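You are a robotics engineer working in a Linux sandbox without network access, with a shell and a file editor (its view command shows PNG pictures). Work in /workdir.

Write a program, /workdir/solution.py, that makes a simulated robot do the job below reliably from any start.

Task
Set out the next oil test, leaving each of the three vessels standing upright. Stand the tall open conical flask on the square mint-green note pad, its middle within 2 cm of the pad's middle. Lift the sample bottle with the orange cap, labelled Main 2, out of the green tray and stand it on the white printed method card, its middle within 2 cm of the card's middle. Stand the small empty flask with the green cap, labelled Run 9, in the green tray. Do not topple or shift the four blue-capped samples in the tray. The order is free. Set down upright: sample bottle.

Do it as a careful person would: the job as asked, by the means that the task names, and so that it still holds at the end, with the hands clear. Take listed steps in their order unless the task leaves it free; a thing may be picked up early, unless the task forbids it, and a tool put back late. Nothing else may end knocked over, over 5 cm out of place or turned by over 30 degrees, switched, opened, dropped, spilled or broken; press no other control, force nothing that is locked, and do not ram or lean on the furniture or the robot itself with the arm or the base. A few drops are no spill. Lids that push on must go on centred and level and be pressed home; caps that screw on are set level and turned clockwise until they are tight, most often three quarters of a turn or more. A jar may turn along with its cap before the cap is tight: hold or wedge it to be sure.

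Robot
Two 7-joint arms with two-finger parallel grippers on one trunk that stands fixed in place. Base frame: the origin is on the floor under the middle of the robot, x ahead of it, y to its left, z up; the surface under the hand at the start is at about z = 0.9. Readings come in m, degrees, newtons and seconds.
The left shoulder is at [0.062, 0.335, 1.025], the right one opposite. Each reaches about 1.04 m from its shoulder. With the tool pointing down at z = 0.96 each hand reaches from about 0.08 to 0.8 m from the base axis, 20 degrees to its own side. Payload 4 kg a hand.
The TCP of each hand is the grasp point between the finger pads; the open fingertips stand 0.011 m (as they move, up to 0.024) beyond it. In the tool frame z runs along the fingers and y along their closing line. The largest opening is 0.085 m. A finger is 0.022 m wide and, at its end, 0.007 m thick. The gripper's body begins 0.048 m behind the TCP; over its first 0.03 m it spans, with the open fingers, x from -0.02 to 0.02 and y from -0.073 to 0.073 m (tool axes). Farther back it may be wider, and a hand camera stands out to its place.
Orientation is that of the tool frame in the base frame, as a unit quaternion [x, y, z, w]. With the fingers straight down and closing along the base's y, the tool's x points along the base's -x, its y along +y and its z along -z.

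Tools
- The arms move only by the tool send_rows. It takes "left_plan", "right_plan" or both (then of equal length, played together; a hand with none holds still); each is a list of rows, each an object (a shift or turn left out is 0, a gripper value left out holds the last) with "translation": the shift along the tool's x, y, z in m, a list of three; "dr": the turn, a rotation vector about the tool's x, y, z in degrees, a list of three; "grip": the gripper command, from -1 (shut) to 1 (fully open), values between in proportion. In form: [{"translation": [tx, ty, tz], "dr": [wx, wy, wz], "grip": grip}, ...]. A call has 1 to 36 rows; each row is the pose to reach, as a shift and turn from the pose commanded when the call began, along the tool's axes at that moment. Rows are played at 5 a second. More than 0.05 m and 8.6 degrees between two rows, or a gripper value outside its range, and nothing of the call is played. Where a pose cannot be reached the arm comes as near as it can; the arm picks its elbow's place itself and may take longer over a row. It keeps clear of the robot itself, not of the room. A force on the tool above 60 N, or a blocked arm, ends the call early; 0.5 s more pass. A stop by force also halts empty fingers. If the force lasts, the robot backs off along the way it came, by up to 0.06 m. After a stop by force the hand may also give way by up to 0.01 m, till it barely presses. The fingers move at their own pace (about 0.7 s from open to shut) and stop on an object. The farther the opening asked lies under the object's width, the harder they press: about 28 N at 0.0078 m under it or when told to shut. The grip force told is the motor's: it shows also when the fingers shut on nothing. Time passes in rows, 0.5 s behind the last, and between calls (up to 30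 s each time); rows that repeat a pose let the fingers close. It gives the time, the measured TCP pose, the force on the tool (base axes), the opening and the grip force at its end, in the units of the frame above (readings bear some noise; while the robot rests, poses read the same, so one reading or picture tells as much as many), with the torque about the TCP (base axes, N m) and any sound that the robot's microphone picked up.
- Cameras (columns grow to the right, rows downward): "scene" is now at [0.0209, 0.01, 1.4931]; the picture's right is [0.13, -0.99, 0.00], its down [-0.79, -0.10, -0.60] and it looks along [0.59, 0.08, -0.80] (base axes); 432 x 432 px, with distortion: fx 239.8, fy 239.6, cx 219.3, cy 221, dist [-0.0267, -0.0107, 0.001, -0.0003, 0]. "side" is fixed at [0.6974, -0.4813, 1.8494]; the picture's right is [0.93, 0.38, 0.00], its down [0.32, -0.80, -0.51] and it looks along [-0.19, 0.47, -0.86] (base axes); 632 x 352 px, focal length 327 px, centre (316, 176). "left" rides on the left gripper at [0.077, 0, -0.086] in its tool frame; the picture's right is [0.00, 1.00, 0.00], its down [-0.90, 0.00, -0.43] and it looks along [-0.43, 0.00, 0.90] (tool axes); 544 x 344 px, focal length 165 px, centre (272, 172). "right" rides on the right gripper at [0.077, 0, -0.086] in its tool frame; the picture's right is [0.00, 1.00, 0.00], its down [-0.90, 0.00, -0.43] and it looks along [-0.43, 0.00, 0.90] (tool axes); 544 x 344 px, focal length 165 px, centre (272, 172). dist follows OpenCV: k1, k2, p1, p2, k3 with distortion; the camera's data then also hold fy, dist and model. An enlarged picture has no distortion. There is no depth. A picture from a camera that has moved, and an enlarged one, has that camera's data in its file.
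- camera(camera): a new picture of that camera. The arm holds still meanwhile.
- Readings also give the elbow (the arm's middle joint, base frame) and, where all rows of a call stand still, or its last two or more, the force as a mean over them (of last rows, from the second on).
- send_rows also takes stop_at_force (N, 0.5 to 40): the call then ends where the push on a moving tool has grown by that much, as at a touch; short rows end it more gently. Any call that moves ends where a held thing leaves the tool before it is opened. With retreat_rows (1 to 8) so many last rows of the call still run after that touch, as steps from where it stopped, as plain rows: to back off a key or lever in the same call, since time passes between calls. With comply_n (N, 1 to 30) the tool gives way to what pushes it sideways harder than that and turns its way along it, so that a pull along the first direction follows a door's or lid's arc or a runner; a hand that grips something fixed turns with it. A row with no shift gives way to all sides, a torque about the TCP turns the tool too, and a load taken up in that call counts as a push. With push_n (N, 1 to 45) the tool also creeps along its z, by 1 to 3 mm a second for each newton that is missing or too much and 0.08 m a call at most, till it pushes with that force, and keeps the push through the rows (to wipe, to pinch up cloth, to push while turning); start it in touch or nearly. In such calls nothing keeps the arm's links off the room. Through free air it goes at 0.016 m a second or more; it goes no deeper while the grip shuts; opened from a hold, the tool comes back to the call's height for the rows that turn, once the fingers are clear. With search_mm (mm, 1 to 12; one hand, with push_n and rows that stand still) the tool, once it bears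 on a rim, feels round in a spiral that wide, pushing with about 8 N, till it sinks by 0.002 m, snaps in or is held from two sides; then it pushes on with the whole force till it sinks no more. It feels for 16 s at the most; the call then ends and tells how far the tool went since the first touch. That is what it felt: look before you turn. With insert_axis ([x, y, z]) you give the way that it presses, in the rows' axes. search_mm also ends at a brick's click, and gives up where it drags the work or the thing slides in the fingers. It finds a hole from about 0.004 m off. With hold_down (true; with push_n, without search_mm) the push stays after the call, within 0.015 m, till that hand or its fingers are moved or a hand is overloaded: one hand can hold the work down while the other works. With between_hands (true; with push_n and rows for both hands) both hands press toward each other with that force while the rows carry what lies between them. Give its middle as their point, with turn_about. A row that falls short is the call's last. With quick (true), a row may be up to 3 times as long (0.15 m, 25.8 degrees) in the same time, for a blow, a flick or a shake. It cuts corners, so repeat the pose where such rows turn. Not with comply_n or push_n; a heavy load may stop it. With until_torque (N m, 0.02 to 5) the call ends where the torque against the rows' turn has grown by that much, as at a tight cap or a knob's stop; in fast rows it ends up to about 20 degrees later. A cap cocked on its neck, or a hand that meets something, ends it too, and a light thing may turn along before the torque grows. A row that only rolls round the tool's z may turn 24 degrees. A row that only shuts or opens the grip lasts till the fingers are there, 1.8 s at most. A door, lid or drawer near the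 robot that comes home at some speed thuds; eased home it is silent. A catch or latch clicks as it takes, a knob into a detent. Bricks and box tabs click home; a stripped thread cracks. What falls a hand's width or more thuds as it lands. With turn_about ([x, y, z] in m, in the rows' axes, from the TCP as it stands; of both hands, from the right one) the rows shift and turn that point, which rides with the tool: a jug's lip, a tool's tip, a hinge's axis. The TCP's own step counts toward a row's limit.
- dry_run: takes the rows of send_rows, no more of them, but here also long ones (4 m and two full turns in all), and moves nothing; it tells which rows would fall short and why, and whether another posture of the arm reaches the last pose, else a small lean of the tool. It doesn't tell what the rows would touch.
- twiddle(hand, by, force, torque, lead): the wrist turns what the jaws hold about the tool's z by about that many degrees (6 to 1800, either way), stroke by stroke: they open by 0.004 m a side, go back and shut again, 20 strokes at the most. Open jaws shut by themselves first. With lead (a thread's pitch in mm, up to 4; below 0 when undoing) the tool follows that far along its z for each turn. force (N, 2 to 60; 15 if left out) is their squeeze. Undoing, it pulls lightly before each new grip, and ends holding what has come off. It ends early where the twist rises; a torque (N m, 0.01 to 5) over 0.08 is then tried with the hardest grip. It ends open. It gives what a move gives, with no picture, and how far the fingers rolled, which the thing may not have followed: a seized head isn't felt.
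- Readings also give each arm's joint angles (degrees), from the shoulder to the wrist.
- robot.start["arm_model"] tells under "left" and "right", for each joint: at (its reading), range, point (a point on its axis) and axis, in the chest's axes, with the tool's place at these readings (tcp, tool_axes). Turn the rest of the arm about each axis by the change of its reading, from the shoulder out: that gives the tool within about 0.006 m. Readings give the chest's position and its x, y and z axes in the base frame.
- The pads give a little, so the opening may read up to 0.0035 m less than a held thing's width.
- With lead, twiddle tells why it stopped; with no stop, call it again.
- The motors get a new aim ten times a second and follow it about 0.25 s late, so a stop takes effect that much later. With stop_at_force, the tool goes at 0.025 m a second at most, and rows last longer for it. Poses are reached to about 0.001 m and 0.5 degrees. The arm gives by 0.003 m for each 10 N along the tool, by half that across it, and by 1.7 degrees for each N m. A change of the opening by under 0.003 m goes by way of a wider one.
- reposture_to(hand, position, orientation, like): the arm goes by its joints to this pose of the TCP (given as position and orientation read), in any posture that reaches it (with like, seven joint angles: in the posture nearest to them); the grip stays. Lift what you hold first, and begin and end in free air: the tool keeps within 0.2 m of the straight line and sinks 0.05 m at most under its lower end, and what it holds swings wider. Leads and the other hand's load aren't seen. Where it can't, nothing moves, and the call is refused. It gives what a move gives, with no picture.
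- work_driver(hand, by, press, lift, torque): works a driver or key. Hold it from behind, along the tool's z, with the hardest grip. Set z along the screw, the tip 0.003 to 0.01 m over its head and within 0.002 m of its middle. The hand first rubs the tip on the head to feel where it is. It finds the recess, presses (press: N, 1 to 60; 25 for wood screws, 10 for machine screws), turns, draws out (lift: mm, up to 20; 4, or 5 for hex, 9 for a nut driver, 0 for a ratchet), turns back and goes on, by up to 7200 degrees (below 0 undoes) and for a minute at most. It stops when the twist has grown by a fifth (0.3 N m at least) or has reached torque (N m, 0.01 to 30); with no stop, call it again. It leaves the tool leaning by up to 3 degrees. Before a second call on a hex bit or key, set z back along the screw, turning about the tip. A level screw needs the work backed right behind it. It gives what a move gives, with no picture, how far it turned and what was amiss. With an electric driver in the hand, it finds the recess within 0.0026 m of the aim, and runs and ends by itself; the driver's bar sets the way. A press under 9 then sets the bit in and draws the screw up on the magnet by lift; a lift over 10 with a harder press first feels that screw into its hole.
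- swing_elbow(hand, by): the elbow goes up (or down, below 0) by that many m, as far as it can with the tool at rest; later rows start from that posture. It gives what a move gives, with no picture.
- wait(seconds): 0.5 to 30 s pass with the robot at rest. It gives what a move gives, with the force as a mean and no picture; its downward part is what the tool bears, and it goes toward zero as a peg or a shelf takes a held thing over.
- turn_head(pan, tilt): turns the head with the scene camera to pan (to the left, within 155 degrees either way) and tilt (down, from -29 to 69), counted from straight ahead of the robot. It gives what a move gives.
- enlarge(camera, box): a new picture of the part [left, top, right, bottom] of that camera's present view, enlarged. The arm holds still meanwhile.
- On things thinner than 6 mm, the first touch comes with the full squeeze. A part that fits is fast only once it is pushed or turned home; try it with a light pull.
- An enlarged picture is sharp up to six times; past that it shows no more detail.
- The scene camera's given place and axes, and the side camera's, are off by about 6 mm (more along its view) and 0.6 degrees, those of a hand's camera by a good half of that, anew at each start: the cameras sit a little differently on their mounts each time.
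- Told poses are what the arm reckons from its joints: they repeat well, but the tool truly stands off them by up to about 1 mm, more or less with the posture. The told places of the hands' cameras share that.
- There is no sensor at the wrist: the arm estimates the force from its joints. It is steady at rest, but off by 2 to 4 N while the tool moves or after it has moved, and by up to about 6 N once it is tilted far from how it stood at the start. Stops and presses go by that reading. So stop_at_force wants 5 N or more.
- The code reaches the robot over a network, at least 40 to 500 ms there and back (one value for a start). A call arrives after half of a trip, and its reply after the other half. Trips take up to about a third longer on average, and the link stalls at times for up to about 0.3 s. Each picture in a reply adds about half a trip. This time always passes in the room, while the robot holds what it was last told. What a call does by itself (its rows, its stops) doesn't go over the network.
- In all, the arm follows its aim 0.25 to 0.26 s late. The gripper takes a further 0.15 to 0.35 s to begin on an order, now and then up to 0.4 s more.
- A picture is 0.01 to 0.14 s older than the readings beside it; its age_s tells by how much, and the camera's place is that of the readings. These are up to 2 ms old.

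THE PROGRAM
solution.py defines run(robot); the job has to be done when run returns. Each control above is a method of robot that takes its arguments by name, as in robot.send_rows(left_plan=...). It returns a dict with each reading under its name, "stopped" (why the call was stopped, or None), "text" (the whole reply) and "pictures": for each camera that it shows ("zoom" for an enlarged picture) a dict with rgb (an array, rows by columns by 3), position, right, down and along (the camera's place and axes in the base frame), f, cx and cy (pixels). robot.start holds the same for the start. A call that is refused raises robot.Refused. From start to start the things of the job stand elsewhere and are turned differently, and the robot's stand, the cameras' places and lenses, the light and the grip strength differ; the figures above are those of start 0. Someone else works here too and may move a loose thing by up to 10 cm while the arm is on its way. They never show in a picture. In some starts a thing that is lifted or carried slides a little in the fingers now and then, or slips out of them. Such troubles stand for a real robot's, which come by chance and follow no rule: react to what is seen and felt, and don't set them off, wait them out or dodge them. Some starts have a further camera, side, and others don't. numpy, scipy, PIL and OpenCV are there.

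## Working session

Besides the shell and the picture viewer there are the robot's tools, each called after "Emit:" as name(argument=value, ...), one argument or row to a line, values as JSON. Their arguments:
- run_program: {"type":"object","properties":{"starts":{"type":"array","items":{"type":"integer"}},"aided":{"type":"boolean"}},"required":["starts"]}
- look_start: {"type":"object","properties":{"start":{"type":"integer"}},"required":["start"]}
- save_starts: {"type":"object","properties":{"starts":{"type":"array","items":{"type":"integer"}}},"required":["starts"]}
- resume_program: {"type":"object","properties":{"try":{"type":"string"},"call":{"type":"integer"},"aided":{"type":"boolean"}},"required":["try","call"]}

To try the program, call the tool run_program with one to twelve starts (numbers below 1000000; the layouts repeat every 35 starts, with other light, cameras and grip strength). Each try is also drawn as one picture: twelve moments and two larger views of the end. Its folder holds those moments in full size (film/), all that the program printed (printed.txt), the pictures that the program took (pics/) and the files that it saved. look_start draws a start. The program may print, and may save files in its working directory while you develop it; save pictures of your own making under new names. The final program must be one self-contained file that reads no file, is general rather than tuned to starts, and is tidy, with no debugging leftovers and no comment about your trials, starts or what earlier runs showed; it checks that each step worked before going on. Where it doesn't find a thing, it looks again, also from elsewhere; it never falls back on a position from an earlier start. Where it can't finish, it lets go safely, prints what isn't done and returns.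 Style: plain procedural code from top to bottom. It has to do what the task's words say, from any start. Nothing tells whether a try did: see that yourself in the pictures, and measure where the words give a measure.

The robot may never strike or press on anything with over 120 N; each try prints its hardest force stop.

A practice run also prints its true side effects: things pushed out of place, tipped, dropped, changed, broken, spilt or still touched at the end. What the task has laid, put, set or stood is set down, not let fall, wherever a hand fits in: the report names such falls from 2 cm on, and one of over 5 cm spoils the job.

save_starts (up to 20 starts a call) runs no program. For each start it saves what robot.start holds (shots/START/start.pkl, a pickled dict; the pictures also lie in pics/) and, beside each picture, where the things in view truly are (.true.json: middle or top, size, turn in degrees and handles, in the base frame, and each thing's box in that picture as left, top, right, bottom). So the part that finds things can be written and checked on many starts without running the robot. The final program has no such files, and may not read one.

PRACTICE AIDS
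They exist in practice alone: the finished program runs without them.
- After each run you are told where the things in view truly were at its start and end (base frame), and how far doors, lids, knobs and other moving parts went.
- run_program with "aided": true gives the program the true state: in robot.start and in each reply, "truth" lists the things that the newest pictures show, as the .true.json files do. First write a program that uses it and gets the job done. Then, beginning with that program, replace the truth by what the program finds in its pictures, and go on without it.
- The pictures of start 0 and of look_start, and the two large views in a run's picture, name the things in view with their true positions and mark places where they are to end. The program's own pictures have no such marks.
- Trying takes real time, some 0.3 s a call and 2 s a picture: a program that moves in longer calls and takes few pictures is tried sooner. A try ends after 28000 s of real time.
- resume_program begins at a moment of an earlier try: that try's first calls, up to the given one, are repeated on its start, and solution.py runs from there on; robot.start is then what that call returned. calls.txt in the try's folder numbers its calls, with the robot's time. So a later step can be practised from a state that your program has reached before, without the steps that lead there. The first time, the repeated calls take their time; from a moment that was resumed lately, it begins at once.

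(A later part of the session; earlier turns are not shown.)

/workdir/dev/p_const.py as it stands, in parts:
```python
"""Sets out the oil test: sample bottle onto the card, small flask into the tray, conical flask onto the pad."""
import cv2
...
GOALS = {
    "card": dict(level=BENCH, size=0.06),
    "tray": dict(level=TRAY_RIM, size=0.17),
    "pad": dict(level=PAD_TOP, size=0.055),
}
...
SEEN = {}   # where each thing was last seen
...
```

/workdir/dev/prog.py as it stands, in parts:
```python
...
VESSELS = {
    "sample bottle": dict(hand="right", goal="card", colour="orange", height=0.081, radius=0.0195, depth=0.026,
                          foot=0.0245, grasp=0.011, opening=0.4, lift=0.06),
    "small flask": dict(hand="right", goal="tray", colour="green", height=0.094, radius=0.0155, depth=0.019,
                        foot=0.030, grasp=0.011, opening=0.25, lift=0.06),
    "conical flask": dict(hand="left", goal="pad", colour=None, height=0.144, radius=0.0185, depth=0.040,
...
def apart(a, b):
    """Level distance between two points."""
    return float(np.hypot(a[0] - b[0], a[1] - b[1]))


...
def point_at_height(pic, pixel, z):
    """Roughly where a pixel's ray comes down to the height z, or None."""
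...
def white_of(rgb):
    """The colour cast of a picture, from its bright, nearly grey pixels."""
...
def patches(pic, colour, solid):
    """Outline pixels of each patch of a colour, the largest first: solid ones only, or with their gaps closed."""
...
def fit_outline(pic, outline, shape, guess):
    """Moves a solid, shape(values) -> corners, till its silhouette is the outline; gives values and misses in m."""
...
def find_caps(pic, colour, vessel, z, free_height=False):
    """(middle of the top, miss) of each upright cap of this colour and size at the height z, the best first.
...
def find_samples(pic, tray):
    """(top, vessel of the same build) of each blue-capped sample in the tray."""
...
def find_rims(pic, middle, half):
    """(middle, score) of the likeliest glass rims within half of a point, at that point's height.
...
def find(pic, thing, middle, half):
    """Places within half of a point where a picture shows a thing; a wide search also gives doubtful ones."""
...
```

View /tmp/s27.png

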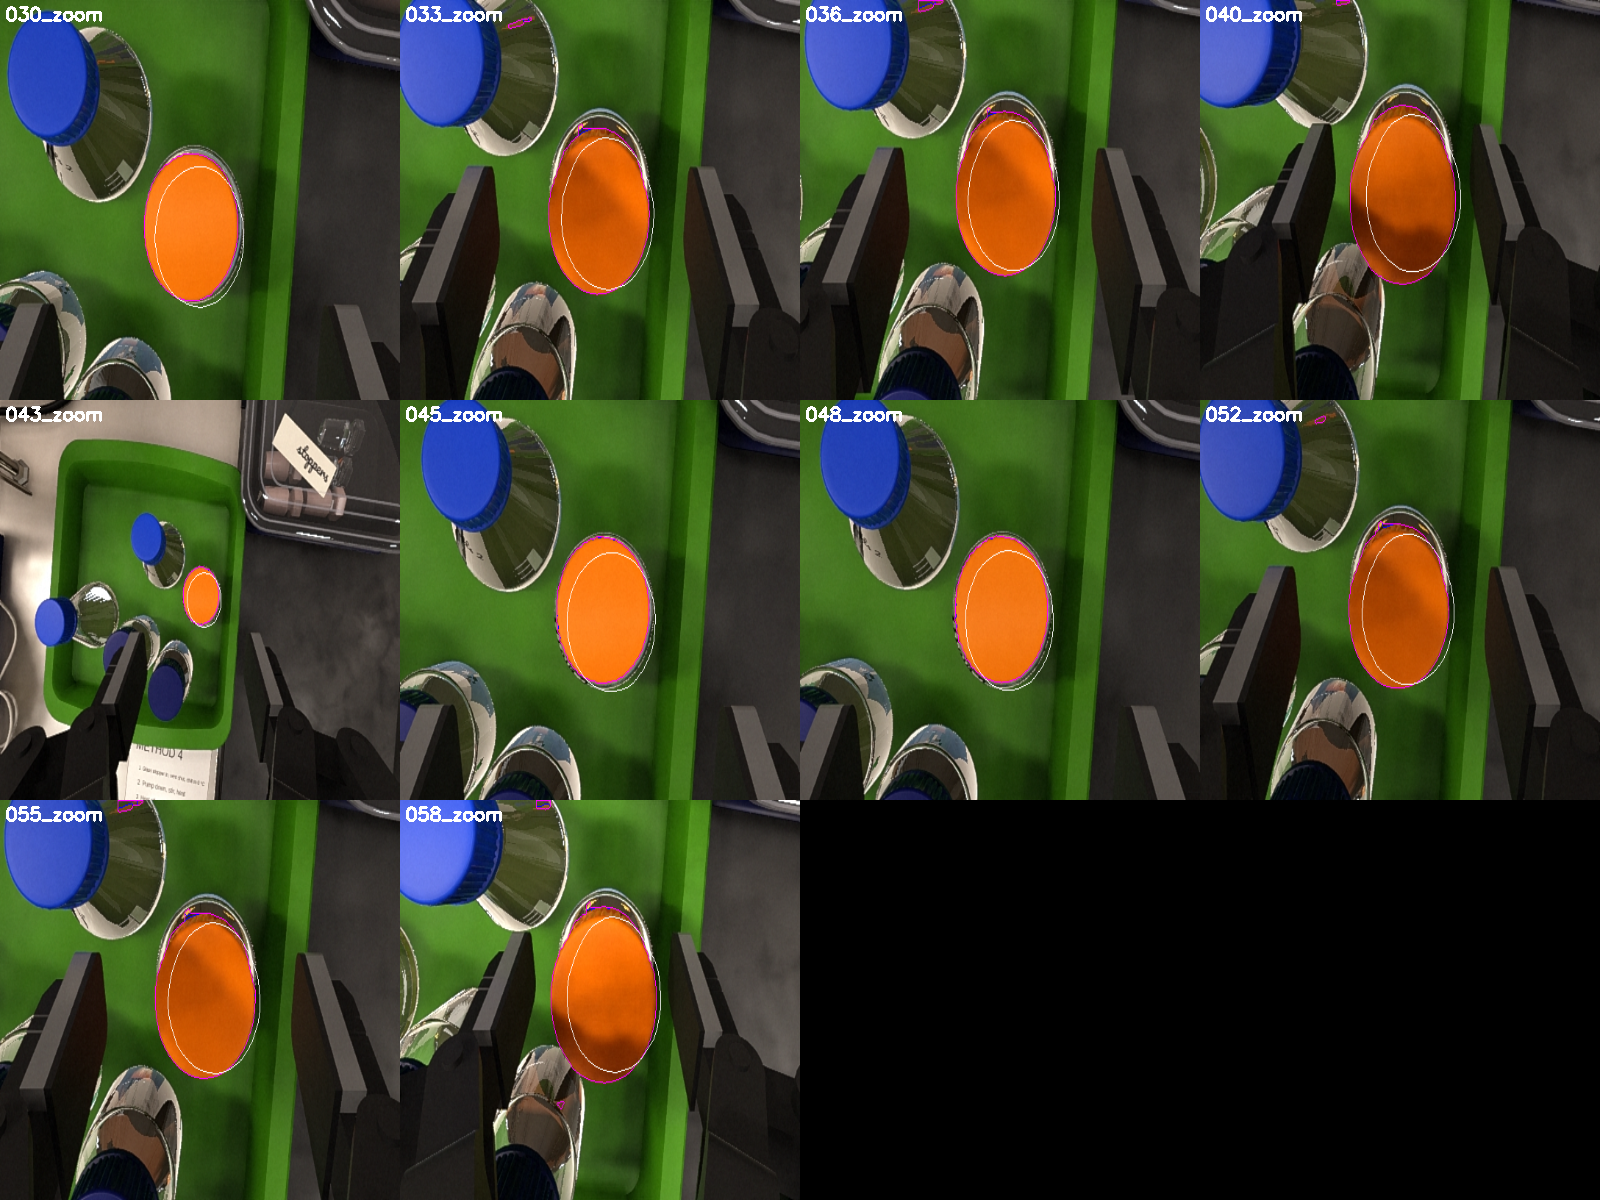

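```bash
cd /workdir/dev; cat spy.py trace.py; cat holds.py | head -40; ls /workdir/runs | tr '\n' ' '; ls /workdir/shots 2>/dev/null | tr '\n' ' '; nproc
```

```text
import pickle as _pk, time as _time
class Spy:
    def __init__(s,robot):
        s._r=robot; s.start=robot.start; s.Refused=robot.Refused; s.calls=[]; s._add('start',{},robot.start)
    def _add(s,name,kw,r):
        s.calls.append((name,kw,{k:v for k,v in r.items() if k not in('pictures','arm_model')}))
    def __getattr__(s,name):
        f=getattr(s._r,name)
        def g(**kw):
            try: r=f(**kw)
            except s.Refused as e:
                s._add(name,kw,{'refused':str(e)}); raise
            s._add(name,kw,r); return r
        return g
_run=run
def run(robot):
    import builtins
    spy=Spy(robot); log=open('log.txt','w'); old=builtins.print
    def pr(*a,**k): old('#%d'%(len(spy.calls)-1),*a,file=log,flush=True)
    globals()['print']=pr
    try: _run(spy)
    finally: _pk.dump(spy.calls,open('calls.pkl','wb'))

import functools as _ft
def _fmt(v):
    if isinstance(v,np.ndarray): return str(np.round(v,3).tolist()) if v.size<8 else f'<{v.shape}>'
    if isinstance(v,(float,np.floating)): return f'{v:.3f}'
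    if isinstance(v,dict): return '{}'
    if isinstance(v,(list,tuple)): return '('+','.join(_fmt(x) for x in v[:4])+')'
    if isinstance(v,(str,int,bool)) or v is None: return str(v)
    return ''
def _trace(name,extra=None):
    f=globals()[name]
    def g(*a,**k):
        r=f(*a,**k)
        print(name,' '.join(_fmt(x) for x in a),'->',_fmt(r),extra(*a) if extra else '')
        return r
    globals()[name]=g
for _n in ('look','find_cards','find_rims_','find_sag','least_lean','free_spot','inspect_goal','set_out','find_samples'):
    if _n in globals(): _trace(_n)
_fr=find_rims
def find_rims(pic,middle,half):
    r=_fr(pic,middle,half)
    if half>0.003: print('  rims',half,_fmt(r))
    return r
_fo=follow
def follow(robot,hand,poses,**k):
    r=_fo(robot,hand,poses,**k); p,R=pose(hand)
    print('  follow',hand,'t',NOW['t'],len(poses),_fmt(poses[-1][0]),'err',np.round((p-poses[-1][0])*1e3,1).tolist(),round((R.inv()*poses[-1][1]).magnitude()*57.3,1),(r or '')[:70],np.round(NOW[hand+'_joint angles']).astype(int).tolist(),'w',NOW[hand+'_gripper_width'])
    return r
import pickle,glob,sys,numpy as np
from scipy.spatial.transform import Rotation as R
NM={38:'sample bottle',30:'sample flask',36:'conical flask'}
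for d in sorted(sum([glob.glob('../runs/'+a+'_*') for a in sys.argv[1:]],[]),key=lambda d:(d[:11],int(d.split('start')[1]))):
    try: C=pickle.load(open(d+'/calls.pkl','rb'))
    except Exception: continue
    out=[];hold=None;last={}
    for i,(n,kw,r) in enumerate(C):
        if 'right_position' in r: last=r
        for h in ('left','right'):
            rows=kw.get(h+'_plan')
            if not rows: continue
            g=[x['grip'] for x in rows if 'grip' in x]
            if g and g[-1]==-1 and hold is None and r[h+'_gripper_width']>0.02: hold=dict(h=h,rel=[],name=None,i=i)
            elif hold and hold['h']==h and ((g and g[-1]>-1) or r[h+'_gripper_width']<0.02):
                end='SLIP' if r[h+'_gripper_width']<0.02 else ''
                rel=np.array([x[0] for x in hold['rel']]) if hold['rel'] else np.zeros(1)
                tl=max([x[1] for x in hold['rel']],default=0)
                out.append(f"{(hold['name'] or '?').replace('sample ','')[:4]}:{','.join(str(int(round(v))) for v in dict.fromkeys(np.round((rel[0]-rel)*1e3/2)*2))}{'t%d'%tl if tl>1 else ''}{end}")
                hold=None
        if hold and r.get('truth'):
            p=np.array(last[hold['h']+'_position'])
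            c=[t for t in r['truth'] if t['name'] in NM.values() and np.hypot(*(np.array(t['centre'])-p)[:2])<0.03 and abs(t['centre'][2]-p[2]+0.05)<0.04]
            if c: hold['name']=c[0]['name']; hold['rel'].append((c[0]['centre'][2]-p[2],c[0].get('tilt',0)))
    print(d[8:],' | '.join(out))
002_start0 003_start0 004_start0 004_start1 004_start14 004_start2 004_start5 004_start7 005_start1 005_start10 005_start11 005_start3 005_start4 005_start5 005_start6 005_start7 005_start8 005_start9 006_start1 007_start0 007_start1 007_start5 007_start7 008_start1 008_start2 008_start3 008_start4 008_start6 008_start8 009_start1 009_start3 009_start5 010_start10 010_start11 010_start12 010_start13 010_start14 010_start9 011_start15 011_start16 011_start17 011_start18 011_start19 011_start40 012_start20 012_start21 012_start22 012_start23 012_start24 013_start25 013_start26 013_start27 013_start28 013_start29 0 1 10 11 12 13 14 15 16 17 18 19 2 3 4 5 6 7 8 9 2
```

```bash
cd /workdir/dev; cat > ds.py <<'E'
import sys,json,glob,os,numpy as np,cv2,pickle
import prog as P
from PIL import Image
def load(d,n):
    j=json.load(open(d+n+'.json'))
    p={k:(np.array(v) if isinstance(v,list) else v) for k,v in j.items()}
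    p['rgb']=np.array(Image.open(d+n+'.png').convert('RGB'));return p
def zooms(run):
    d=run+'/pics/'
    names=sorted(os.path.basename(f)[:-4] for f in glob.glob(d+'*.png'))
    for i,n in enumerate(names):
        if 'zoom' in n and 'zoom' not in names[i-1]:
            yield n,names[i-1].split('_')[1],json.load(open(d+n+'.json')),(lambda n=n,m=names[i-1]:dict(load(d,n),white=P.white_of(load(d,m)['rgb'])))
def runs(*pre):
    return sorted(sum([glob.glob('/workdir/runs/'+a+'_*') for a in pre],[]),key=lambda d:(d[:17],int(d.split('start')[1])))
E
cat > d1.py <<'E'
from ds import *
V=P.VESSELS['sample bottle']
seen=set()
for run in runs('013','012','011','010','009','008','007','005'):
    s=run.split('start')[1]
    if s in seen: continue
    seen.add(s);out=[]
    for n,cam,j,get in zooms(run):
        if cam=='right' and j['position'][0]>0.78 and j['position'][2]<1.21:
            p=get()
            f=P.find_caps(p,'orange',V,0.984,True);g=P.find_caps(p,'orange',V,0.984)
            if f: out.append('%.0f:%+.0f(%s)'%((j['position'][2]-.984)*1e3,(f[0][0][2]-.984)*1e3,'%.1f'%(g[0][1]*1e3) if g else 'X'))
            if len(out)>=4: break
    print(run[14:],*out,flush=True)
E
time python d1.py
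```

```text
005_start1 209:+3(0.2) 150:+2(0.2) 210:+96(X)
005_start3 210:+0(0.2) 150:-1(0.2) 196:-5(1.1) 210:+0(0.2)
005_start4 210:+6(0.5) 151:+4(0.6) 210:+98(X)
005_start5 214:+3(0.3) 153:+4(0.6)
005_start6 211:+2(0.2) 151:+1(0.1) 210:+95(X)
005_start7 213:+5(0.4) 148:+3(0.2) 210:+96(X)
005_start8 211:-6(0.7) 152:-7(1.3) 213:+92(X)
005_start9 211:-3(0.4) 150:-5(0.7) 209:+91(X)
005_start10 210:+4(0.4) 150:+3(0.3) 210:+88(X)
005_start11 210:+8(0.7) 150:+7(0.9) 210:+103(X)
007_start0 218:-4(0.5) 155:-0(0.3) 153:-0(0.3) 109:-1(0.4)
008_start2 217:-6(0.6) 154:-2(0.3) 154:-1(0.3) 110:-3(0.7)
010_start12 217:+2(0.3) 154:+6(0.7) 154:+6(0.9) 109:+4(0.9)
010_start13 219:-4(0.4) 154:-1(0.3) 154:-0(0.3) 108:-2(0.5)
010_start14 218:+6(0.6) 155:+5(0.8) 155:+5(0.8) 111:+4(0.9)
011_start15 216:-3(0.4) 154:-1(0.3) 153:-1(0.3) 109:-2(0.5)
011_start16 218:-3(0.4) 155:-4(0.7) 156:-4(0.6) 110:-6(1.6)
011_start17 217:-2(0.3) 154:-2(0.4) 155:-1(0.4) 110:-3(0.7)
011_start18 216:-2(0.3) 154:+1(0.2) 154:+1(0.2) 109:-0(0.2)
011_start19 217:+3(0.4) 153:+5(0.5) 154:+5(0.6) 108:+4(0.7)
011_start40 215:+5(0.3) 157:+1(0.2) 158:+1(0.3) 112:+2(0.5)
012_start20 220:-6(0.7) 152:-2(0.4) 153:-2(0.5) 109:-3(0.8)
012_start21 218:+2(0.3) 158:+0(0.2) 156:+0(0.2) 111:-1(0.2)
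012_start22 216:-3(0.3) 154:+0(0.2) 154:+0(0.2) 108:-1(0.4)
012_start23 218:-9(1.1) 153:-5(0.9) 154:-5(0.9) 109:-6(1.4)
012_start24 217:-1(0.2) 155:+1(0.2) 153:+1(0.3) 109:-0(0.2)
013_start25 217:+7(0.8) 153:+7(1.0) 155:+7(1.1) 108:+7(1.4)
013_start26 216:-2(0.3) 155:-2(0.4) 155:-2(0.4) 111:-3(0.7)
013_start27 218:+14(2.4) 153:+15(2.6) 154:+15(2.6) 109:+14(X)
013_start28 218:+2(0.3) 154:+8(1.0) 153:+7(1.0) 109:+6(1.3)
013_start29 217:+3(0.3) 155:+5(0.7) 154:+5(0.6) 108:+4(0.7)
real	0m7.363s
user	0m6.635s
sys	0m0.529s
```

```bash
cd /workdir/dev; cat > d2.py <<'E'
from ds import *
V=P.VESSELS['sample bottle']
U={20:(.275,.108,.812,-.246),21:(.439,.186,.862,-.146),22:(.416,.267,.812,-.246),23:(.33,.302,.812,-.246),24:(.378,.184,.812,-.246),25:(.3,.246,.812,-.246),26:(.322,.16,.862,-.296),27:(.366,.022,.812,-.246),28:(.376,.098,.812,-.246),29:(.27,.175,.812,-.296)}
seen=set()
for run in runs('013','012','011','010','009','008','007')[::-1]:
    s=int(run.split('start')[1])
    if s in seen: continue
    seen.add(s)
    if s in U: con,bot=np.array(U[s][:2]),np.array(U[s][2:])
    else:
        C=pickle.load(open(run+'/calls.pkl','rb'))
        T=[t for c in C for t in c[2].get('truth') or []]
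        con=np.array([t for t in T if t['name']=='conical flask'][0]['centre'][:2])
        bs=[t['centre'] for t in C[0][2]['truth'] if t['name']=='sample bottle']
        bot=np.array(min(bs,key=lambda c:c[1])[:2])
    o1=[];o2=[]
    for n,cam,j,get in zooms(run):
        pos=np.array(j['position'])
        if cam=='right' and pos[0]>0.78 and pos[2]<1.21 and not o1:
            p=get();g=P.find_caps(p,'orange',V,0.984)
            if g: e=np.r_[g[0][0][:2]-bot,0]; o1.append('R %+.1f %+.1f'%(e@p['right']*1e3,e@p['down']*1e3))
        if cam=='left' and P.apart(pos,con)<0.11 and pos[2]<1.23 and len(o2)<4:
            p=get(); top=np.r_[con,1.044]
            t,sc=P.find_rims(p,top,0.02)[0]
            ray=(t-pos)/np.linalg.norm(t-pos)
            b=max((P.find_rims(p,t-ray*dd,0.002)[0][1],dd) for dd in np.arange(-.02,.021,.002))
            e=t-top
            o2.append('| %.0f: %.2f best %.2f@%+.0f e %+.1f %+.1f'%(np.linalg.norm(t-pos)*1e3,sc,b[0],b[1]*1e3,e@p['right']*1e3,e@p['down']*1e3))
    print(run[14:],*o1,*[o2[i] for i in (0,-1) if o2],flush=True)
E
time python d2.py
```

```text
013_start29 R -2.5 +2.9 | 194: 0.64 best 0.74@-20 e -1.4 +0.2 | 99: 0.59 best 0.65@-16 e -1.5 -3.6
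013_start28 R -4.7 +2.9 | 196: 0.63 best 0.72@-14 e -2.0 -0.6 | 100: 0.58 best 0.60@-12 e -1.6 -2.0
013_start27 R -2.6 -3.6 | 197: 0.73 best 0.75@-6 e -0.4 +0.8 | 102: 0.54 best 0.58@-10 e -0.9 +0.6
013_start26 R +2.9 +0.6 | 198: 0.62 best 0.68@-12 e +5.7 +2.2 | 101: 0.68 best 0.70@+4 e +5.4 +2.5
013_start25 R -2.8 -2.8 | 196: 0.67 best 0.76@-20 e -1.0 -0.4 | 98: 0.64 best 0.71@-16 e -1.7 -4.6
012_start24 R -0.7 -0.0 | 196: 0.49 best 0.64@-16 e +0.3 +2.2 | 100: 0.59 best 0.64@-14 e +0.0 +0.0
012_start23 R +1.2 +3.1 | 197: 0.69 best 0.73@-12 e -0.3 -7.1 | 103: 0.66 best 0.69@-8 e +0.2 -7.3
012_start22 R -1.4 -2.0 | 197: 0.64 best 0.70@-14 e +1.6 -6.2 | 206: 0.13 best 0.13@+12 e +11.5 +13.2
012_start21 R +1.9 +0.1 | 196: 0.69 best 0.73@-8 e +0.8 -1.9 | 103: 0.59 best 0.61@+12 e +0.7 -0.6
012_start20 R +0.5 +1.9 | 195: 0.59 best 0.73@-20 e +1.1 -1.1 | 204: 0.11 best 0.12@+6 e -24.4 +10.1
011_start40 R +0.5 +1.5 | 197: 0.71 best 0.72@-6 e -4.2 -0.7 | 104: 0.61 best 0.64@+14 e -3.4 +3.4
011_start19 R -4.1 -1.8 | 197: 0.71 best 0.72@-6 e +3.5 +0.8 | 103: 0.68 best 0.71@+6 e +3.2 +2.8
011_start18 R -0.4 -0.8 | 197: 0.69 best 0.73@-10 e -3.3 -1.3 | 101: 0.64 best 0.66@-4 e -2.9 -1.5
011_start17 R -1.8 +0.6 | 196: 0.64 best 0.77@-18 e +1.9 -0.8 | 99: 0.59 best 0.61@-4 e +1.5 -4.0
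011_start16 R +2.6 +0.1 | 198: 0.65 best 0.76@-16 e -2.9 -0.3 | 99: 0.64 best 0.66@-6 e -2.3 -3.2
011_start15 R -1.7 +0.1 | 197: 0.71 best 0.73@-6 e +4.3 +0.3 | 103: 0.54 best 0.55@+12 e +4.0 +1.5
010_start14 R -0.0 +1.4 | 197: 0.72 best 0.73@-6 e -5.2 +0.3 | 204: 0.14 best 0.14@-0 e +24.1 +8.6
010_start13 R +1.5 -0.4 | 196: 0.58 best 0.68@-14 e -0.1 -2.4 | 100: 0.62 best 0.66@-12 e -0.3 -3.8
010_start12 R +1.2 +2.1 | 197: 0.65 best 0.71@-12 e -0.4 +1.6 | 103: 0.58 best 0.63@+14 e -0.4 +2.9
010_start11 R -2.4 +0.3 | 197: 0.61 best 0.67@-10 e +1.6 +0.7 | 102: 0.60 best 0.63@-4 e +1.4 +0.3
010_start10 R +3.7 +1.4 | 198: 0.64 best 0.73@-14 e -0.7 +0.2 | 99: 0.67 best 0.68@+2 e -0.8 -1.4
010_start9 R +2.7 -2.2 | 197: 0.67 best 0.71@-10 e +3.0 -2.5 | 104: 0.66 best 0.68@+8 e +2.4 -0.5
009_start5 R +1.7 -2.6
009_start3 R +0.5 +1.3
009_start1 R -0.9 -0.2
008_start8 R -1.2 +1.0 | 197: 0.68 best 0.73@-10 e -1.5 -1.2 | 200: 0.00 best 0.01@+14 e -4.5 +7.7
008_start6 R +3.7 +1.1 | 196: 0.77 best 0.77@-2 e +2.5 -0.4 | 201: 0.08 best 0.11@+20 e -20.3 +7.5
008_start4 R -0.3 -0.8 | 197: 0.67 best 0.73@-8 e +4.9 -4.0 | 103: 0.60 best 0.62@+8 e +4.8 -3.0
008_start2 R +4.3 -0.6 | 197: 0.73 best 0.77@-10 e -1.1 +0.0 | 189: 0.00 best 0.01@+20 e +8.5 -24.4
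007_start7 R -0.9 -1.0 | 197: 0.71 best 0.75@-8 e -1.6 +3.3 | 101: 0.57 best 0.63@-8 e -1.5 +2.3
007_start0 R +1.3 -0.1 | 197: 0.76 best 0.78@-8 e +1.0 -1.4 | 101: 0.66 best 0.69@-10 e +1.1 -2.4
real	0m14.232s
user	0m12.517s
sys	0m0.267s
```

```bash
cd /workdir/dev; cat > mkset.py <<'E'
from ds import *
U={20:(.275,.108,.812,-.246),21:(.439,.186,.862,-.146),22:(.416,.267,.812,-.246),23:(.33,.302,.812,-.246),24:(.378,.184,.812,-.246),25:(.3,.246,.812,-.246),26:(.322,.16,.862,-.296),27:(.366,.022,.812,-.246),28:(.376,.098,.812,-.246),29:(.27,.175,.812,-.296)}
seen=set();rim=[];cap=[];grn=[]
for run in runs('013','012','011','010','008','007')[::-1]:
    s=int(run.split('start')[1])
    if s in seen: continue
    seen.add(s)
    if s in U: con,bot=np.array(U[s][:2]),np.array(U[s][2:])
    else:
        C=pickle.load(open(run+'/calls.pkl','rb'))
        T=[t for c in C for t in c[2].get('truth') or []]
        con=np.array([t for t in T if t['name']=='conical flask'][0]['centre'][:2])
        bs=[t['centre'] for t in C[0][2]['truth'] if t['name']=='sample bottle']
        bot=np.array(min(bs,key=lambda c:c[1])[:2])
    fl=bot-[.482,-.046]
    a=[];b=[];c=[]
    for n,cam,j,get in zooms(run):
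        pos=np.array(j['position'])
        if cam=='right' and P.apart(pos,bot)<0.06 and pos[2]<1.21 and len(a)<4: a.append((s,len(a),get(),np.r_[bot,.984]))
        if cam=='right' and P.apart(pos,fl)<0.08 and pos[2]<1.22 and len(c)<4: c.append((s,len(c),get(),np.r_[fl,.994]))
        if cam=='left' and P.apart(pos,con)<0.11 and pos[2]<1.23 and len(b)<4: b.append((s,len(b),get(),np.r_[con,1.044]))
    cap+=a;grn+=c
    if len(b)==4 and b[3][2]['position'][2]<1.13: rim+=b
pickle.dump(dict(rim=rim,cap=cap,grn=grn),open('/tmp/near.pkl','wb'));print(len(rim),len(cap),len(grn))
E
python mkset.py; cat > d3.py <<'E'
from ds import *
D=pickle.load(open('/tmp/near.pkl','rb'))
for st in (0,1,3):
  for off in (-.015,-.01,0,.01,.015):
    sc=[];er=[]
    for s,k,p,top in D['rim']:
        if k!=st: continue
        t0=P.find_rims(p,top,0.02)[0][0]
        t,c=P.find_rims(dict(p,position=p['position']+off*p['along']),top,0.02)[0]
        sc.append(c);er.append(P.apart(t,t0)*1e3)
    print('rim stage',st,'off',off,'scores',np.round(np.sort(sc)[[0,1,2,len(sc)//2]],2),'n<.42',sum(np.array(sc)<.42),'/',len(sc),'shift',np.round(np.percentile(er,[50,100]),1))
for key,name in (('cap','sample bottle'),('grn','small flask')):
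  V=P.VESSELS[name]
  for off in (-.015,-.01,0,.01,.015):
    o=[]
    for st in range(4):
        er=[];n=0
        for s,k,p,top in D[key]:
            if k!=st: continue
            n+=1
            f=P.find(dict(p,position=p['position']+off*p['along']),name,top,0.02)
            if f: er.append(P.apart(f[0],top)*1e3)
        o.append('%d/%d e%.1f,%.1f'%(len(er),n,np.median(er),max(er)) if er else '0')
    print(key,off,*o,sep=' | ')
E
time python d3.py
```

```text
100 124 124
rim stage 0 off -0.015 scores [0.64 0.66 0.67 0.72] n<.42 0 / 25 shift [1.4 2.2]
rim stage 0 off -0.01 scores [0.61 0.66 0.67 0.72] n<.42 0 / 25 shift [1.1 1.8]
rim stage 0 off 0 scores [0.49 0.58 0.61 0.67] n<.42 0 / 25 shift [0. 0.]
rim stage 0 off 0.01 scores [0.36 0.48 0.5  0.56] n<.42 1 / 25 shift [1.4 1.6]
rim stage 0 off 0.015 scores [0.31 0.42 0.43 0.51] n<.42 1 / 25 shift [2.1 2.9]
rim stage 1 off -0.015 scores [0.46 0.48 0.54 0.59] n<.42 0 / 25 shift [1.4 2.2]
rim stage 1 off -0.01 scores [0.54 0.59 0.62 0.66] n<.42 0 / 25 shift [1.  1.8]
rim stage 1 off 0 scores [0.59 0.61 0.62 0.7 ] n<.42 0 / 25 shift [0. 0.]
rim stage 1 off 0.01 scores [0.43 0.43 0.43 0.58] n<.42 0 / 25 shift [0.7 1.4]
rim stage 1 off 0.015 scores [0.31 0.32 0.34 0.47] n<.42 8 / 25 shift [1.4 2.1]
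rim stage 3 off -0.015 scores [0.33 0.35 0.37 0.51] n<.42 8 / 25 shift [6.3 8.1]
rim stage 3 off -0.01 scores [0.39 0.4  0.41 0.59] n<.42 3 / 25 shift [4.3 6.5]
rim stage 3 off 0 scores [0.54 0.54 0.57 0.62] n<.42 0 / 25 shift [0. 0.]
rim stage 3 off 0.01 scores [0.29 0.3  0.3  0.5 ] n<.42 8 / 25 shift [4.3 7.2]
rim stage 3 off 0.015 scores [0.22 0.25 0.26 0.34] n<.42 20 / 25 shift [ 7.5 13.2]
cap | -0.015 | 28/31 e2.4,4.9 | 19/31 e4.4,6.1 | 19/31 e4.2,7.1 | 14/31 e5.2,6.5
cap | -0.01 | 30/31 e2.2,5.6 | 29/31 e3.2,9.1 | 30/31 e3.3,9.2 | 23/31 e4.1,8.9
cap | 0 | 31/31 e2.4,5.5 | 31/31 e2.4,6.1 | 31/31 e2.4,6.1 | 30/31 e2.5,6.3
cap | 0.01 | 31/31 e2.6,5.7 | 29/31 e3.3,7.9 | 30/31 e3.4,7.8 | 17/31 e4.1,5.9
cap | 0.015 | 27/31 e2.4,5.9 | 19/31 e4.4,7.2 | 18/31 e4.8,7.3 | 4/31 e5.6,7.2
grn | -0.015 | 30/31 e2.6,8.1 | 29/31 e4.8,10.2 | 29/31 e4.6,10.1 | 23/31 e4.7,8.9
grn | -0.01 | 31/31 e2.6,8.0 | 31/31 e3.4,8.7 | 30/31 e3.4,8.6 | 29/31 e4.1,9.4
grn | 0 | 31/31 e2.8,7.3 | 31/31 e2.5,7.4 | 31/31 e2.3,7.4 | 31/31 e2.5,7.0
grn | 0.01 | 27/31 e2.4,6.7 | 30/31 e3.3,6.7 | 30/31 e3.1,6.8 | 21/31 e3.1,7.0
grn | 0.015 | 26/31 e2.8,6.9 | 22/31 e4.0,7.4 | 22/31 e3.6,7.4 | 12/31 e3.5,8.5
real	0m24.747s
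user	0m23.182s
sys	0m2.258s
```

```bash
cd /workdir/dev; grep -E "look|find_samples" ../runs/011_start16/log.txt | cut -c1-170 | head -50; ls ../runs/011_start16/pics | grep png | head -24 | tr '\n' ' '; sed -n 5,16p ../runs/011_start16/calls.txt | tr '\n' ';'
```

```text
#9 look  scene tray [0.854, -0.115, 1.688] 0.020 -> [0.861, -0.114, 0.029] 
#9 look  scene tray (0.550,0.000) 0.500 -> [0.861, -0.114, 0.029] 
#14 look  right tray [0.853, -0.126, 0.012] 0.020 -> [0.853, -0.119, 0.02] 
#14 look  right tray [0.861, -0.114, 0.029] 0.130 -> [0.853, -0.119, 0.02] 
#16 find_samples {} [0.853, -0.119, 0.02] -> (([0.828, -0.05, 0.997],{}),([0.891, -0.14, 0.997],{}),([0.792, -0.166, 0.984],{}),([0.809, -0.117, 0.984],{})) 
#21 look  right card [0.686, -0.168, 0.9] 0.020 -> [0.686, -0.168, 0.9] 
#21 look  right card [0.66, -0.24] 0.130 -> [0.686, -0.168, 0.9] 
#24 look  right card [0.686, -0.168, 0.9] 0.020 -> [0.686, -0.168, 0.9] 
#26 look  right sample bottle [0.686, -0.168, 0.9] 0.020 -> None 
#29 look  right sample bottle [0.861, -0.198, 0.984] 0.020 -> [0.862, -0.199, 0.984] 
#32 look  right sample bottle [0.862, -0.199, 0.984] 0.020 -> [0.864, -0.199, 0.984] 
#35 look  right sample bottle [0.864, -0.199, 0.984] 0.020 -> [0.864, -0.198, 0.984] 
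#38 look  right sample bottle [0.864, -0.198, 0.984] 0.020 -> [0.865, -0.199, 0.984] 
#51 look  right card [0.686, -0.168, 0.9] 0.020 -> [0.688, -0.168, 0.9] 
#51 look  right card [0.686, -0.168, 0.981] 0.100 -> [0.688, -0.168, 0.9] 
#59 look  right card [0.686, -0.168, 0.9] 0.020 -> [0.686, -0.168, 0.9] 
#59 look  right card [0.688, -0.168, 0.9] 0.130 -> [0.686, -0.168, 0.9] 
#61 look  right sample bottle [0.686, -0.168, 0.9] 0.020 -> [0.684, -0.167, 0.981] 
#66 look  right tray [0.853, -0.127, 0.008] 0.020 -> [0.853, -0.12, 0.016] 
#66 look  right tray [0.853, -0.119, 0.02] 0.130 -> [0.853, -0.12, 0.016] 
#68 find_samples {} [0.853, -0.12, 0.016] -> (([0.828, -0.05, 0.997],{}),([0.891, -0.14, 0.997],{}),([0.792, -0.166, 0.984],{}),([0.81, -0.117, 0.997],{})) 
#70 look  right small flask [0.853, -0.12, 0.016] 0.100 -> None 
#74 look  scene small flask [0.392, -0.149, 0.994] 0.020 -> [0.391, -0.149, 0.994] 
#74 look  scene small flask (0.550,0.000) 0.500 -> [0.391, -0.149, 0.994] 
#77 look  right small flask [0.391, -0.149, 0.994] 0.020 -> [0.383, -0.151, 0.994] 
#80 look  right small flask [0.383, -0.151, 0.994] 0.020 -> [0.382, -0.149, 0.994] 
#83 look  right small flask [0.382, -0.149, 0.994] 0.020 -> [0.383, -0.149, 0.994] 
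#86 look  right small flask [0.383, -0.149, 0.994] 0.020 -> [0.383, -0.149, 0.994] 
#98 look  right tray [0.853, -0.12, 0.016] 0.020 -> [0.853, -0.12, 0.016] 
#106 look  right tray [0.852, -0.122, 0.009] 0.020 -> [0.852, -0.119, 0.017] 
#106 look  right tray [0.853, -0.12, 0.016] 0.130 -> [0.852, -0.119, 0.017] 
#108 find_samples {} [0.852, -0.119, 0.017] -> (([0.828, -0.05, 0.997],{}),([0.891, -0.14, 0.997],{}),([0.792, -0.166, 0.984],{}),([0.81, -0.117, 0.997],{})) 
#112 look  right small flask [0.899, -0.07, 0.997] 0.020 -> [0.899, -0.07, 0.997] 
#112 look  right small flask [0.852, -0.119, 0.017] 0.100 -> [0.899, -0.07, 0.997] 
#117 look  scene pad [0.33, -0.005, 0.543] 0.020 -> [0.328, -0.006, 2.061] 
#117 look  scene pad (0.550,0.000) 0.500 -> [0.328, -0.006, 2.061] 
#122 look  left pad [0.32, -0.011, 2.061] 0.020 -> [0.32, -0.01, 0.498] 
#122 look  left pad [0.328, -0.006, 2.061] 0.130 -> [0.32, -0.01, 0.498] 
#124 look  left conical flask [0.32, -0.01, 0.498] 0.020 -> None 
#129 look  left conical flask [0.242, 0.287, 1.044] 0.020 -> None 
#129 look  left conical flask [0.35, 0.26] 0.130 -> None 
#134 look  left conical flask [0.391, 0.117, 1.044] 0.020 -> [0.391, 0.118, 1.044] 
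#134 look  left conical flask [0.35, 0.08] 0.130 -> [0.391, 0.118, 1.044] 
#137 look  left conical flask [0.391, 0.118, 1.044] 0.020 -> [0.393, 0.118, 1.044] 
#140 look  left conical flask [0.393, 0.118, 1.044] 0.020 -> [0.392, 0.118, 1.044] 
#143 look  left conical flask [0.392, 0.118, 1.044] 0.020 -> [0.392, 0.118, 1.044] 
#146 look  left conical flask [0.392, 0.118, 1.044] 0.020 -> [0.39, 0.117, 1.044] 
#159 look  left pad [0.319, -0.01, 0.499] 0.020 -> [0.319, -0.01, 2.073] 
#159 look  left pad [0.32, -0.01, 1.052] 0.100 -> [0.319, -0.01, 2.073] 
#167 look  left pad [0.32, -0.01, 0.495] 0.020 -> [0.32, -0.01, 2.072] 
000_left.png 000_right.png 000_scene.png 000_side.png 008_scene.png 009_zoom.png 010_scene.png 011_zoom.png 013_right.png 014_zoom.png 015_right.png 016_zoom.png 017_right.png 018_zoom.png 021_right.png 022_zoom.png 023_right.png 024_zoom.png 026_right.png 027_zoom.png 028_right.png 029_zoom.png 032_right.png 033_zoom.png 5 17.5 s turn_head;6 17.5 s camera;7 17.6 s enlarge;8 17.8 s camera;9 17.9 s enlarge;10 20.3 s send_rows;11 20.4 s camera;12 20.5 s enlarge;13 20.6 s camera;14 20.7 s enlarge;15 20.9 s camera;16 21.0 s enlarge;
```

```bash
cd /workdir/dev; cat > d4.py <<'E'
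from ds import *
import re,collections,time
ACT={9:-4,10:3,11:7,12:5,13:-2,14:5,15:-2,16:-4,17:-2,18:0,19:4,40:2}
OFF=[float(x) for x in sys.argv[1].split(',')]
ONLY=sys.argv[2:] 
R=collections.defaultdict(list)
for run in runs('010','011'):
    s=int(run.split('start')[1]);d=run+'/pics/';cnt=collections.Counter()
    C=pickle.load(open(run+'/calls.pkl','rb'))
    for L in open(run+'/log.txt'):
        m=re.match(r'#(\d+) look  (left|right) ([a-z ]+) (\[.*?\]) 0.020 -> (\[.*?\])',L)
        f=re.match(r'#(\d+) find_samples \{\} (\[.*?\])',L)
        if f: i,cam,thing,near,res=int(f[1]),'right','samples',eval(f[2]),eval(f[2])
        elif m: i,cam,thing,near,res=int(m[1]),m[2],m[3],eval(m[4]),eval(m[5])
        else: continue
        if ONLY and thing.split()[0] not in ONLY: continue
        if not os.path.exists(d+'%03d_zoom.png'%(i+2)): continue
        w=[c[2][cam+'_gripper_width'] for c in C[:i+1] if cam+'_gripper_width' in c[2]][-1]
        if w<0.045: continue
        cnt[thing]+=1
        if thing in('card','tray','pad','samples') and cnt[thing]>3: continue
        p=load(d,'%03d_zoom'%(i+2));p['white']=P.white_of(load(d,'%03d_%s'%(i+1,cam))['rgb'])
        mid=np.r_[near[:2],P.GOALS[thing]['level'] if thing in P.GOALS else res[2]]
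        dist=np.linalg.norm(p['position']-mid)
        kind=thing if thing in P.GOALS or thing=='samples' else thing+(' near' if dist<0.13 else ' mid' if dist<.18 else ' far')
        if thing in ('card','pad'): kind+=' first' if cnt[thing]<3 else ' later'
        for off in OFF:
            sh=(off-(ACT[s] if cam=='right' else 0)*-1*-1*0)/1e3
            # a camera that is truly nearer by a reads as +a; moving the told place back by b adds b
            sh=-(off-ACT[s])/1e3 if cam=='right' else -off*0.8/1e3
            q=dict(p,position=p['position']+sh*p['along'])
            P.SEEN.clear()
            if kind.endswith('later'): P.SEEN[thing]=np.array(res)
            if thing=='samples': R[kind,off].append(0 if len(P.find_samples(q,np.array(res)))==4 else np.nan); continue
            g=P.find(q,thing,mid,0.02)
            R[kind,off].append(P.apart(g[0],res)*1e3 if g else np.nan)
for kind in sorted({k for k,_ in R}):
    print('%-22s'%kind,*['%+.0f: %d/%d e%.1f,%.1f'%(off,np.isfinite(v).sum(),len(v),np.nanmedian(v),np.nanmax(v)) for off in OFF for v in [np.array(R[kind,off])]],sep=' | ')
E
time python d4.py -17,-12,0,12,17 2>&1 | grep -v Warn
```

```text
Traceback (most recent call last):
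  File "/workdir/dev/d4.py", line 22, in <module>
    p=load(d,'%03d_zoom'%(i+2));p['white']=P.white_of(load(d,'%03d_%s'%(i+1,cam))['rgb'])
                                                      ~~~~^^^^^^^^^^^^^^^^^^^^^^^
  File "/workdir/dev/ds.py", line 5, in load
    j=json.load(open(d+n+'.json'))
                ~~~~^^^^^^^^^^^^^
FileNotFoundError: [Errno 2] No such file or directory: '/workdir/runs/010_start9/pics/030_right.json'
real	0m0.677s
user	0m0.760s
sys	0m0.077s
```

```bash
cd /workdir/dev; python - <<'E'
s=open('d4.py').read()
s=s.replace("    for L in open(run+'/log.txt'):","    Z=dict(zip([i for i,c in enumerate(C) if c[0]=='enlarge'],zooms(run)))\n    for L in open(run+'/log.txt'):")
s=s.replace("if not os.path.exists(d+'%03d_zoom.png'%(i+2)): continue","if i not in Z: continue")
s=s.replace("p=load(d,'%03d_zoom'%(i+2));p['white']=P.white_of(load(d,'%03d_%s'%(i+1,cam))['rgb'])","p=Z[i][3]();assert Z[i][1]==cam")
open('d4.py','w').write(s)
E
time python d4.py -17,-12,0,12,17 2>&1 | grep -v Warn
```

```text
  print('%-22s'%kind,*['%+.0f: %d/%d e%.1f,%.1f'%(off,np.isfinite(v).sum(),len(v),np.nanmedian(v),np.nanmax(v)) for off in OFF for v in [np.array(R[kind,off])]],sep=' | ')
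card first             | -17: 16/24 e5.1,11.7 | -12: 17/24 e4.5,7.2 | +0: 21/24 e2.0,2.8 | +12: 22/24 e2.8,5.7 | +17: 19/24 e4.5,7.2
card later             | -17: 12/12 e5.7,7.2 | -12: 12/12 e4.5,5.7 | +0: 12/12 e0.0,2.0 | +12: 12/12 e2.0,4.5 | +17: 12/12 e4.5,5.7
conical flask far      | -17: 52/52 e1.8,6.5 | -12: 52/52 e1.5,4.7 | +0: 52/52 e0.5,0.7 | +12: 52/52 e1.3,4.9 | +17: 52/52 e1.6,6.7
conical flask mid      | -17: 22/28 e1.3,2.1 | -12: 28/28 e0.7,2.1 | +0: 28/28 e0.5,0.7 | +12: 28/28 e1.1,2.1 | +17: 28/28 e1.4,2.5
conical flask near     | -17: 7/14 e5.8,6.6 | -12: 10/14 e3.7,4.9 | +0: 14/14 e0.5,0.7 | +12: 11/14 e4.2,6.0 | +17: 9/14 e5.6,7.1
pad first              | -17: 21/24 e4.9,5.7 | -12: 23/24 e3.4,4.1 | +0: 24/24 e0.4,0.7 | +12: 24/24 e3.4,4.5 | +17: 24/24 e4.9,6.1
pad later              | -17: 11/12 e4.8,5.4 | -12: 12/12 e3.4,3.9 | +0: 12/12 e0.4,0.6 | +12: 11/12 e3.7,4.1 | +17: 11/12 e5.1,5.6
sample bottle far      | -17: 36/37 e5.6,9.9 | -12: 37/37 e3.6,7.9 | +0: 37/37 e0.7,3.1 | +12: 37/37 e2.8,6.3 | +17: 37/37 e4.9,8.3
sample bottle mid      | -17: 0/26 enan,nan | -12: 26/26 e3.3,5.6 | +0: 26/26 e0.9,2.2 | +12: 26/26 e3.5,4.9 | +17: 18/26 e5.4,6.2
sample bottle near     | -17: 0/13 enan,nan | -12: 0/13 enan,nan | +0: 13/13 e1.1,3.6 | +12: 11/13 e5.2,6.6 | +17: 0/13 enan,nan
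samples                | -17: 36/36 e0.0,0.0 | -12: 36/36 e0.0,0.0 | +0: 36/36 e0.0,0.0 | +12: 36/36 e0.0,0.0 | +17: 36/36 e0.0,0.0
small flask far        | -17: 35/38 e9.5,15.6 | -12: 37/38 e5.8,12.2 | +0: 38/38 e1.3,4.6 | +12: 38/38 e5.2,10.5 | +17: 38/38 e8.5,13.6
small flask mid        | -17: 6/24 e4.9,5.7 | -12: 24/24 e3.9,6.0 | +0: 24/24 e1.0,1.8 | +12: 24/24 e3.1,4.8 | +17: 24/24 e4.6,6.6
small flask near       | -17: 0/12 enan,nan | -12: 1/12 e3.5,3.5 | +0: 12/12 e1.1,2.2 | +12: 12/12 e4.2,5.3 | +17: 7/12 e4.9,7.0
tray                   | -17: 0/36 enan,nan | -12: 0/36 enan,nan | +0: 36/36 e1.9,6.5 | +12: 35/36 e6.1,10.6 | +17: 0/36 enan,nan
real	2m40.654s
user	2m37.474s
sys	0m3.274s
```

```bash
cd /workdir/dev; cat > d5.py <<'E'
from ds import *
import re,collections,time
ACT={9:-4,10:3,11:7,12:5,13:-2,14:5,15:-2,16:-4,17:-2,18:0,19:4,40:2,20:-3,21:0,22:-1,23:-6,24:0,25:7,26:-2,27:14,28:7,29:4}
def gauge(pic,thing):
    col,shape={'tray':('tray',P.tray_shape),'pad':('mint',P.pad_shape)}[thing]
    for o in P.patches(pic,col,False)[:1]:
        g=P.point_at_height(pic,cv2.minAreaRect(o)[0],P.GOALS[thing]['level'])
        if g is None: return None
        fits=[P.fit_outline(pic,o,lambda v:shape(v)-v[3]*pic['along'],np.r_[g[:2],y,0]) for y in np.radians([0,30,60,90,135])]
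        v,m=min(fits,key=lambda f:np.minimum(f[1],0.01).mean())
        return v,m
for run in runs('010','011','012','013'):
    s=int(run.split('start')[1]);Z=list(zooms(run))
    out=[]
    for thing,cam in (('tray','right'),('pad','left')):
        n=0;lastpos=None
        for name,c,j,get in Z:
            pos=np.array(j['position'])
            if c!=cam or pos[2]<1.22: continue
            if lastpos is not None and np.linalg.norm(pos-lastpos)<0.005: continue
            lastpos=pos
            r=gauge(get(),thing)
            if r is None or abs(r[0][3])>0.06: continue
            out.append('%s%+.0f(%.1f,%.1f)'%(thing[0],r[0][3]*1e3,np.percentile(r[1],70)*1e3,np.percentile(r[1],90)*1e3)); n+=1
            if n>=4: break
    print(s,'cap %+d'%ACT[s],*out,flush=True)
E
time python d5.py
```

```text
9 cap -4 t-6(1.1,1.8) t-49(21.9,48.3) t-6(1.1,2.1) p-5(0.4,0.8)
10 cap +3 t-0(1.4,2.3) t-57(26.6,44.2) t+0(1.2,2.6) p-8(0.3,0.6) p-8(0.3,0.5) p-45(5.7,9.6)
11 cap +7 t+4(1.2,3.0) t+4(1.3,2.6) p-11(0.6,1.2)
12 cap +5 t+1(1.1,3.7) t+1(1.6,2.7) p-6(0.4,0.7)
13 cap -2 t-3(1.2,2.4) t-2(1.2,2.0) p-13(0.4,0.7) p-15(0.4,0.8) p-17(0.7,8.0) p-57(2.9,15.2)
14 cap +5 t+3(1.1,2.7) t+3(1.3,2.5) t-40(22.3,66.6) p-5(0.5,0.8)
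15 cap -2 t-3(1.3,1.9) t-47(23.2,48.1) t-3(1.1,2.3) p-8(0.4,0.8) p-3(0.5,0.8) p-7(0.9,10.0)
16 cap -4 t-7(1.0,3.0) t-50(48.2,100.1) t-7(1.0,2.8) p-14(0.3,0.8) p-15(0.5,1.0) p-16(0.6,7.5)
17 cap -2 t-5(1.6,2.8) t-10(64.6,126.9) t-6(1.3,3.5) p-17(0.4,0.6) p-23(1.0,4.3)
18 cap +0 t-2(1.4,3.1) t-2(1.1,2.3) p-10(0.5,1.0)
19 cap +4 t+4(1.2,1.8) t+4(1.2,2.2) p-3(0.4,0.5)
40 cap +2 t+0(1.3,3.2) t+0(1.2,3.4) p+2(0.5,0.6) p+2(0.7,1.0) p-19(2.9,13.1) p-26(2.6,13.5)
20 cap -3 t-5(1.1,3.3) t-48(19.3,37.8) t-5(1.2,1.8) p-16(0.5,1.0) p-13(0.4,0.7) p-31(8.1,17.7)
21 cap +0 t-2(1.0,3.0) t-2(0.9,2.4) p-4(0.4,0.6) p-9(0.9,8.6)
22 cap -1 t-2(0.9,1.9) t-2(1.1,2.4) p-9(0.3,0.4) p-8(0.4,0.9) p-35(4.1,12.2) p-53(4.5,9.7)
23 cap -6 t-7(1.2,2.3) t-49(19.1,37.6) t-8(1.3,2.3) p-9(0.4,0.6)
24 cap +0 t-0(1.4,2.1) t-0(1.5,2.7) p-17(0.6,0.9) p-30(7.3,17.2)
25 cap +7 t+5(1.1,2.1) t-58(21.9,57.4) t+6(1.1,2.2) p-17(0.3,0.4) p-44(2.1,13.1)
26 cap -2 t-6(1.0,2.8) t-47(21.5,64.1) t-6(1.0,2.9) p-5(0.4,0.7)
27 cap +14 t+13(1.1,2.0) t-52(29.4,50.0) t-42(25.9,55.9) t+12(1.3,2.4) p-8(0.5,0.8) p-8(1.0,1.4)
28 cap +7 t+5(1.4,2.2) t-51(24.3,64.7) t+4(1.2,2.1) p-14(0.4,0.7) p-15(0.5,0.9)
29 cap +4 t+2(0.9,2.2) t+2(1.2,2.5) p-14(0.4,0.7) p-12(2.4,51.6) p-44(5.6,12.9)
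real	0m15.186s
user	0m13.987s
sys	0m0.431s
```

```bash
cd /workdir/dev; python - <<'E'
import json,glob
for s in (0,3,7):
    for f in sorted(glob.glob(f'/workdir/shots/{s}/pics/*scene.true.json')):
        T=json.load(open(f)); T=T if isinstance(T,list) else T.get('things',T)
        for t in T:
            if t['name'] in('mint note pad','green tray','method card'): print(s,t)
E
cat > /tmp/pd.py <<'E'
import sys; sys.path.insert(0,'/workdir/dev')
from ds import *
ims=[]
for s in ('012_start24','012_start21','013_start25','013_start27'):
    for name,c,j,get in zooms('/workdir/runs/'+s):
        if c=='left':
            p=get();o=P.patches(p,'mint',False)[0]
            x,y,w,h=cv2.boundingRect(o);im=p['rgb'].copy();im[o[:,1],o[:,0]]=(255,0,255)
            r=max(w,h)//2+15;cx,cy=x+w//2,y+h//2
            ims.append(cv2.resize(im[max(cy-r,0):cy+r,max(cx-r,0):cx+r],(400,400),interpolation=cv2.INTER_NEAREST));print(p['f'],w,h);break
Image.fromarray(np.hstack(ims)).save('/tmp/pd.png')
E
python /tmp/pd.py
```

```text
0 {'name': 'mint note pad', 'centre': [0.426, 0.161, 0.904], 'size': [0.076, 0.076, 0.008], 'yaw': 19.0, 'tilt': 0, 'foot_top_z': [0.9, 0.908], 'box': [167, 216, 196, 242]}
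0 {'name': 'method card', 'centre': [0.636, -0.214, 0.9], 'size': [0.125, 0.088, 0.0], 'yaw': -93.0, 'tilt': 0, 'foot_top_z': [0.9, 0.9], 'box': [283, 180, 321, 203]}
0 {'name': 'green tray', 'top': [0.805, -0.169, 0.903], 'size': [0.2, 0.176], 'yaw': -90.0}
3 {'name': 'mint note pad', 'centre': [0.358, -0.093, 0.904], 'size': [0.076, 0.076, 0.008], 'yaw': 163.0, 'tilt': 0, 'foot_top_z': [0.9, 0.908], 'box': [257, 242, 290, 275]}
3 {'name': 'method card', 'centre': [0.636, -0.214, 0.9], 'size': [0.125, 0.088, 0.0], 'yaw': -93.0, 'tilt': 0, 'foot_top_z': [0.9, 0.9], 'box': [291, 185, 327, 208]}
3 {'name': 'green tray', 'top': [0.805, -0.169, 0.903], 'size': [0.2, 0.176], 'yaw': -90.0}
7 {'name': 'mint note pad', 'centre': [0.297, -0.152, 0.904], 'size': [0.076, 0.076, 0.008], 'yaw': -176.0, 'tilt': 0, 'foot_top_z': [0.9, 0.908], 'box': [219, 240, 254, 271]}
7 {'name': 'method card', 'centre': [0.636, -0.314, 0.9], 'size': [0.125, 0.088, 0.0], 'yaw': -93.0, 'tilt': 0, 'foot_top_z': [0.9, 0.9], 'box': [231, 160, 269, 180]}
7 {'name': 'green tray', 'top': [0.805, -0.269, 0.903], 'size': [0.2, 0.176], 'yaw': -90.0}
288.5 68 68
282.8 74 75
293.0 88 89
282.8 75 75
```

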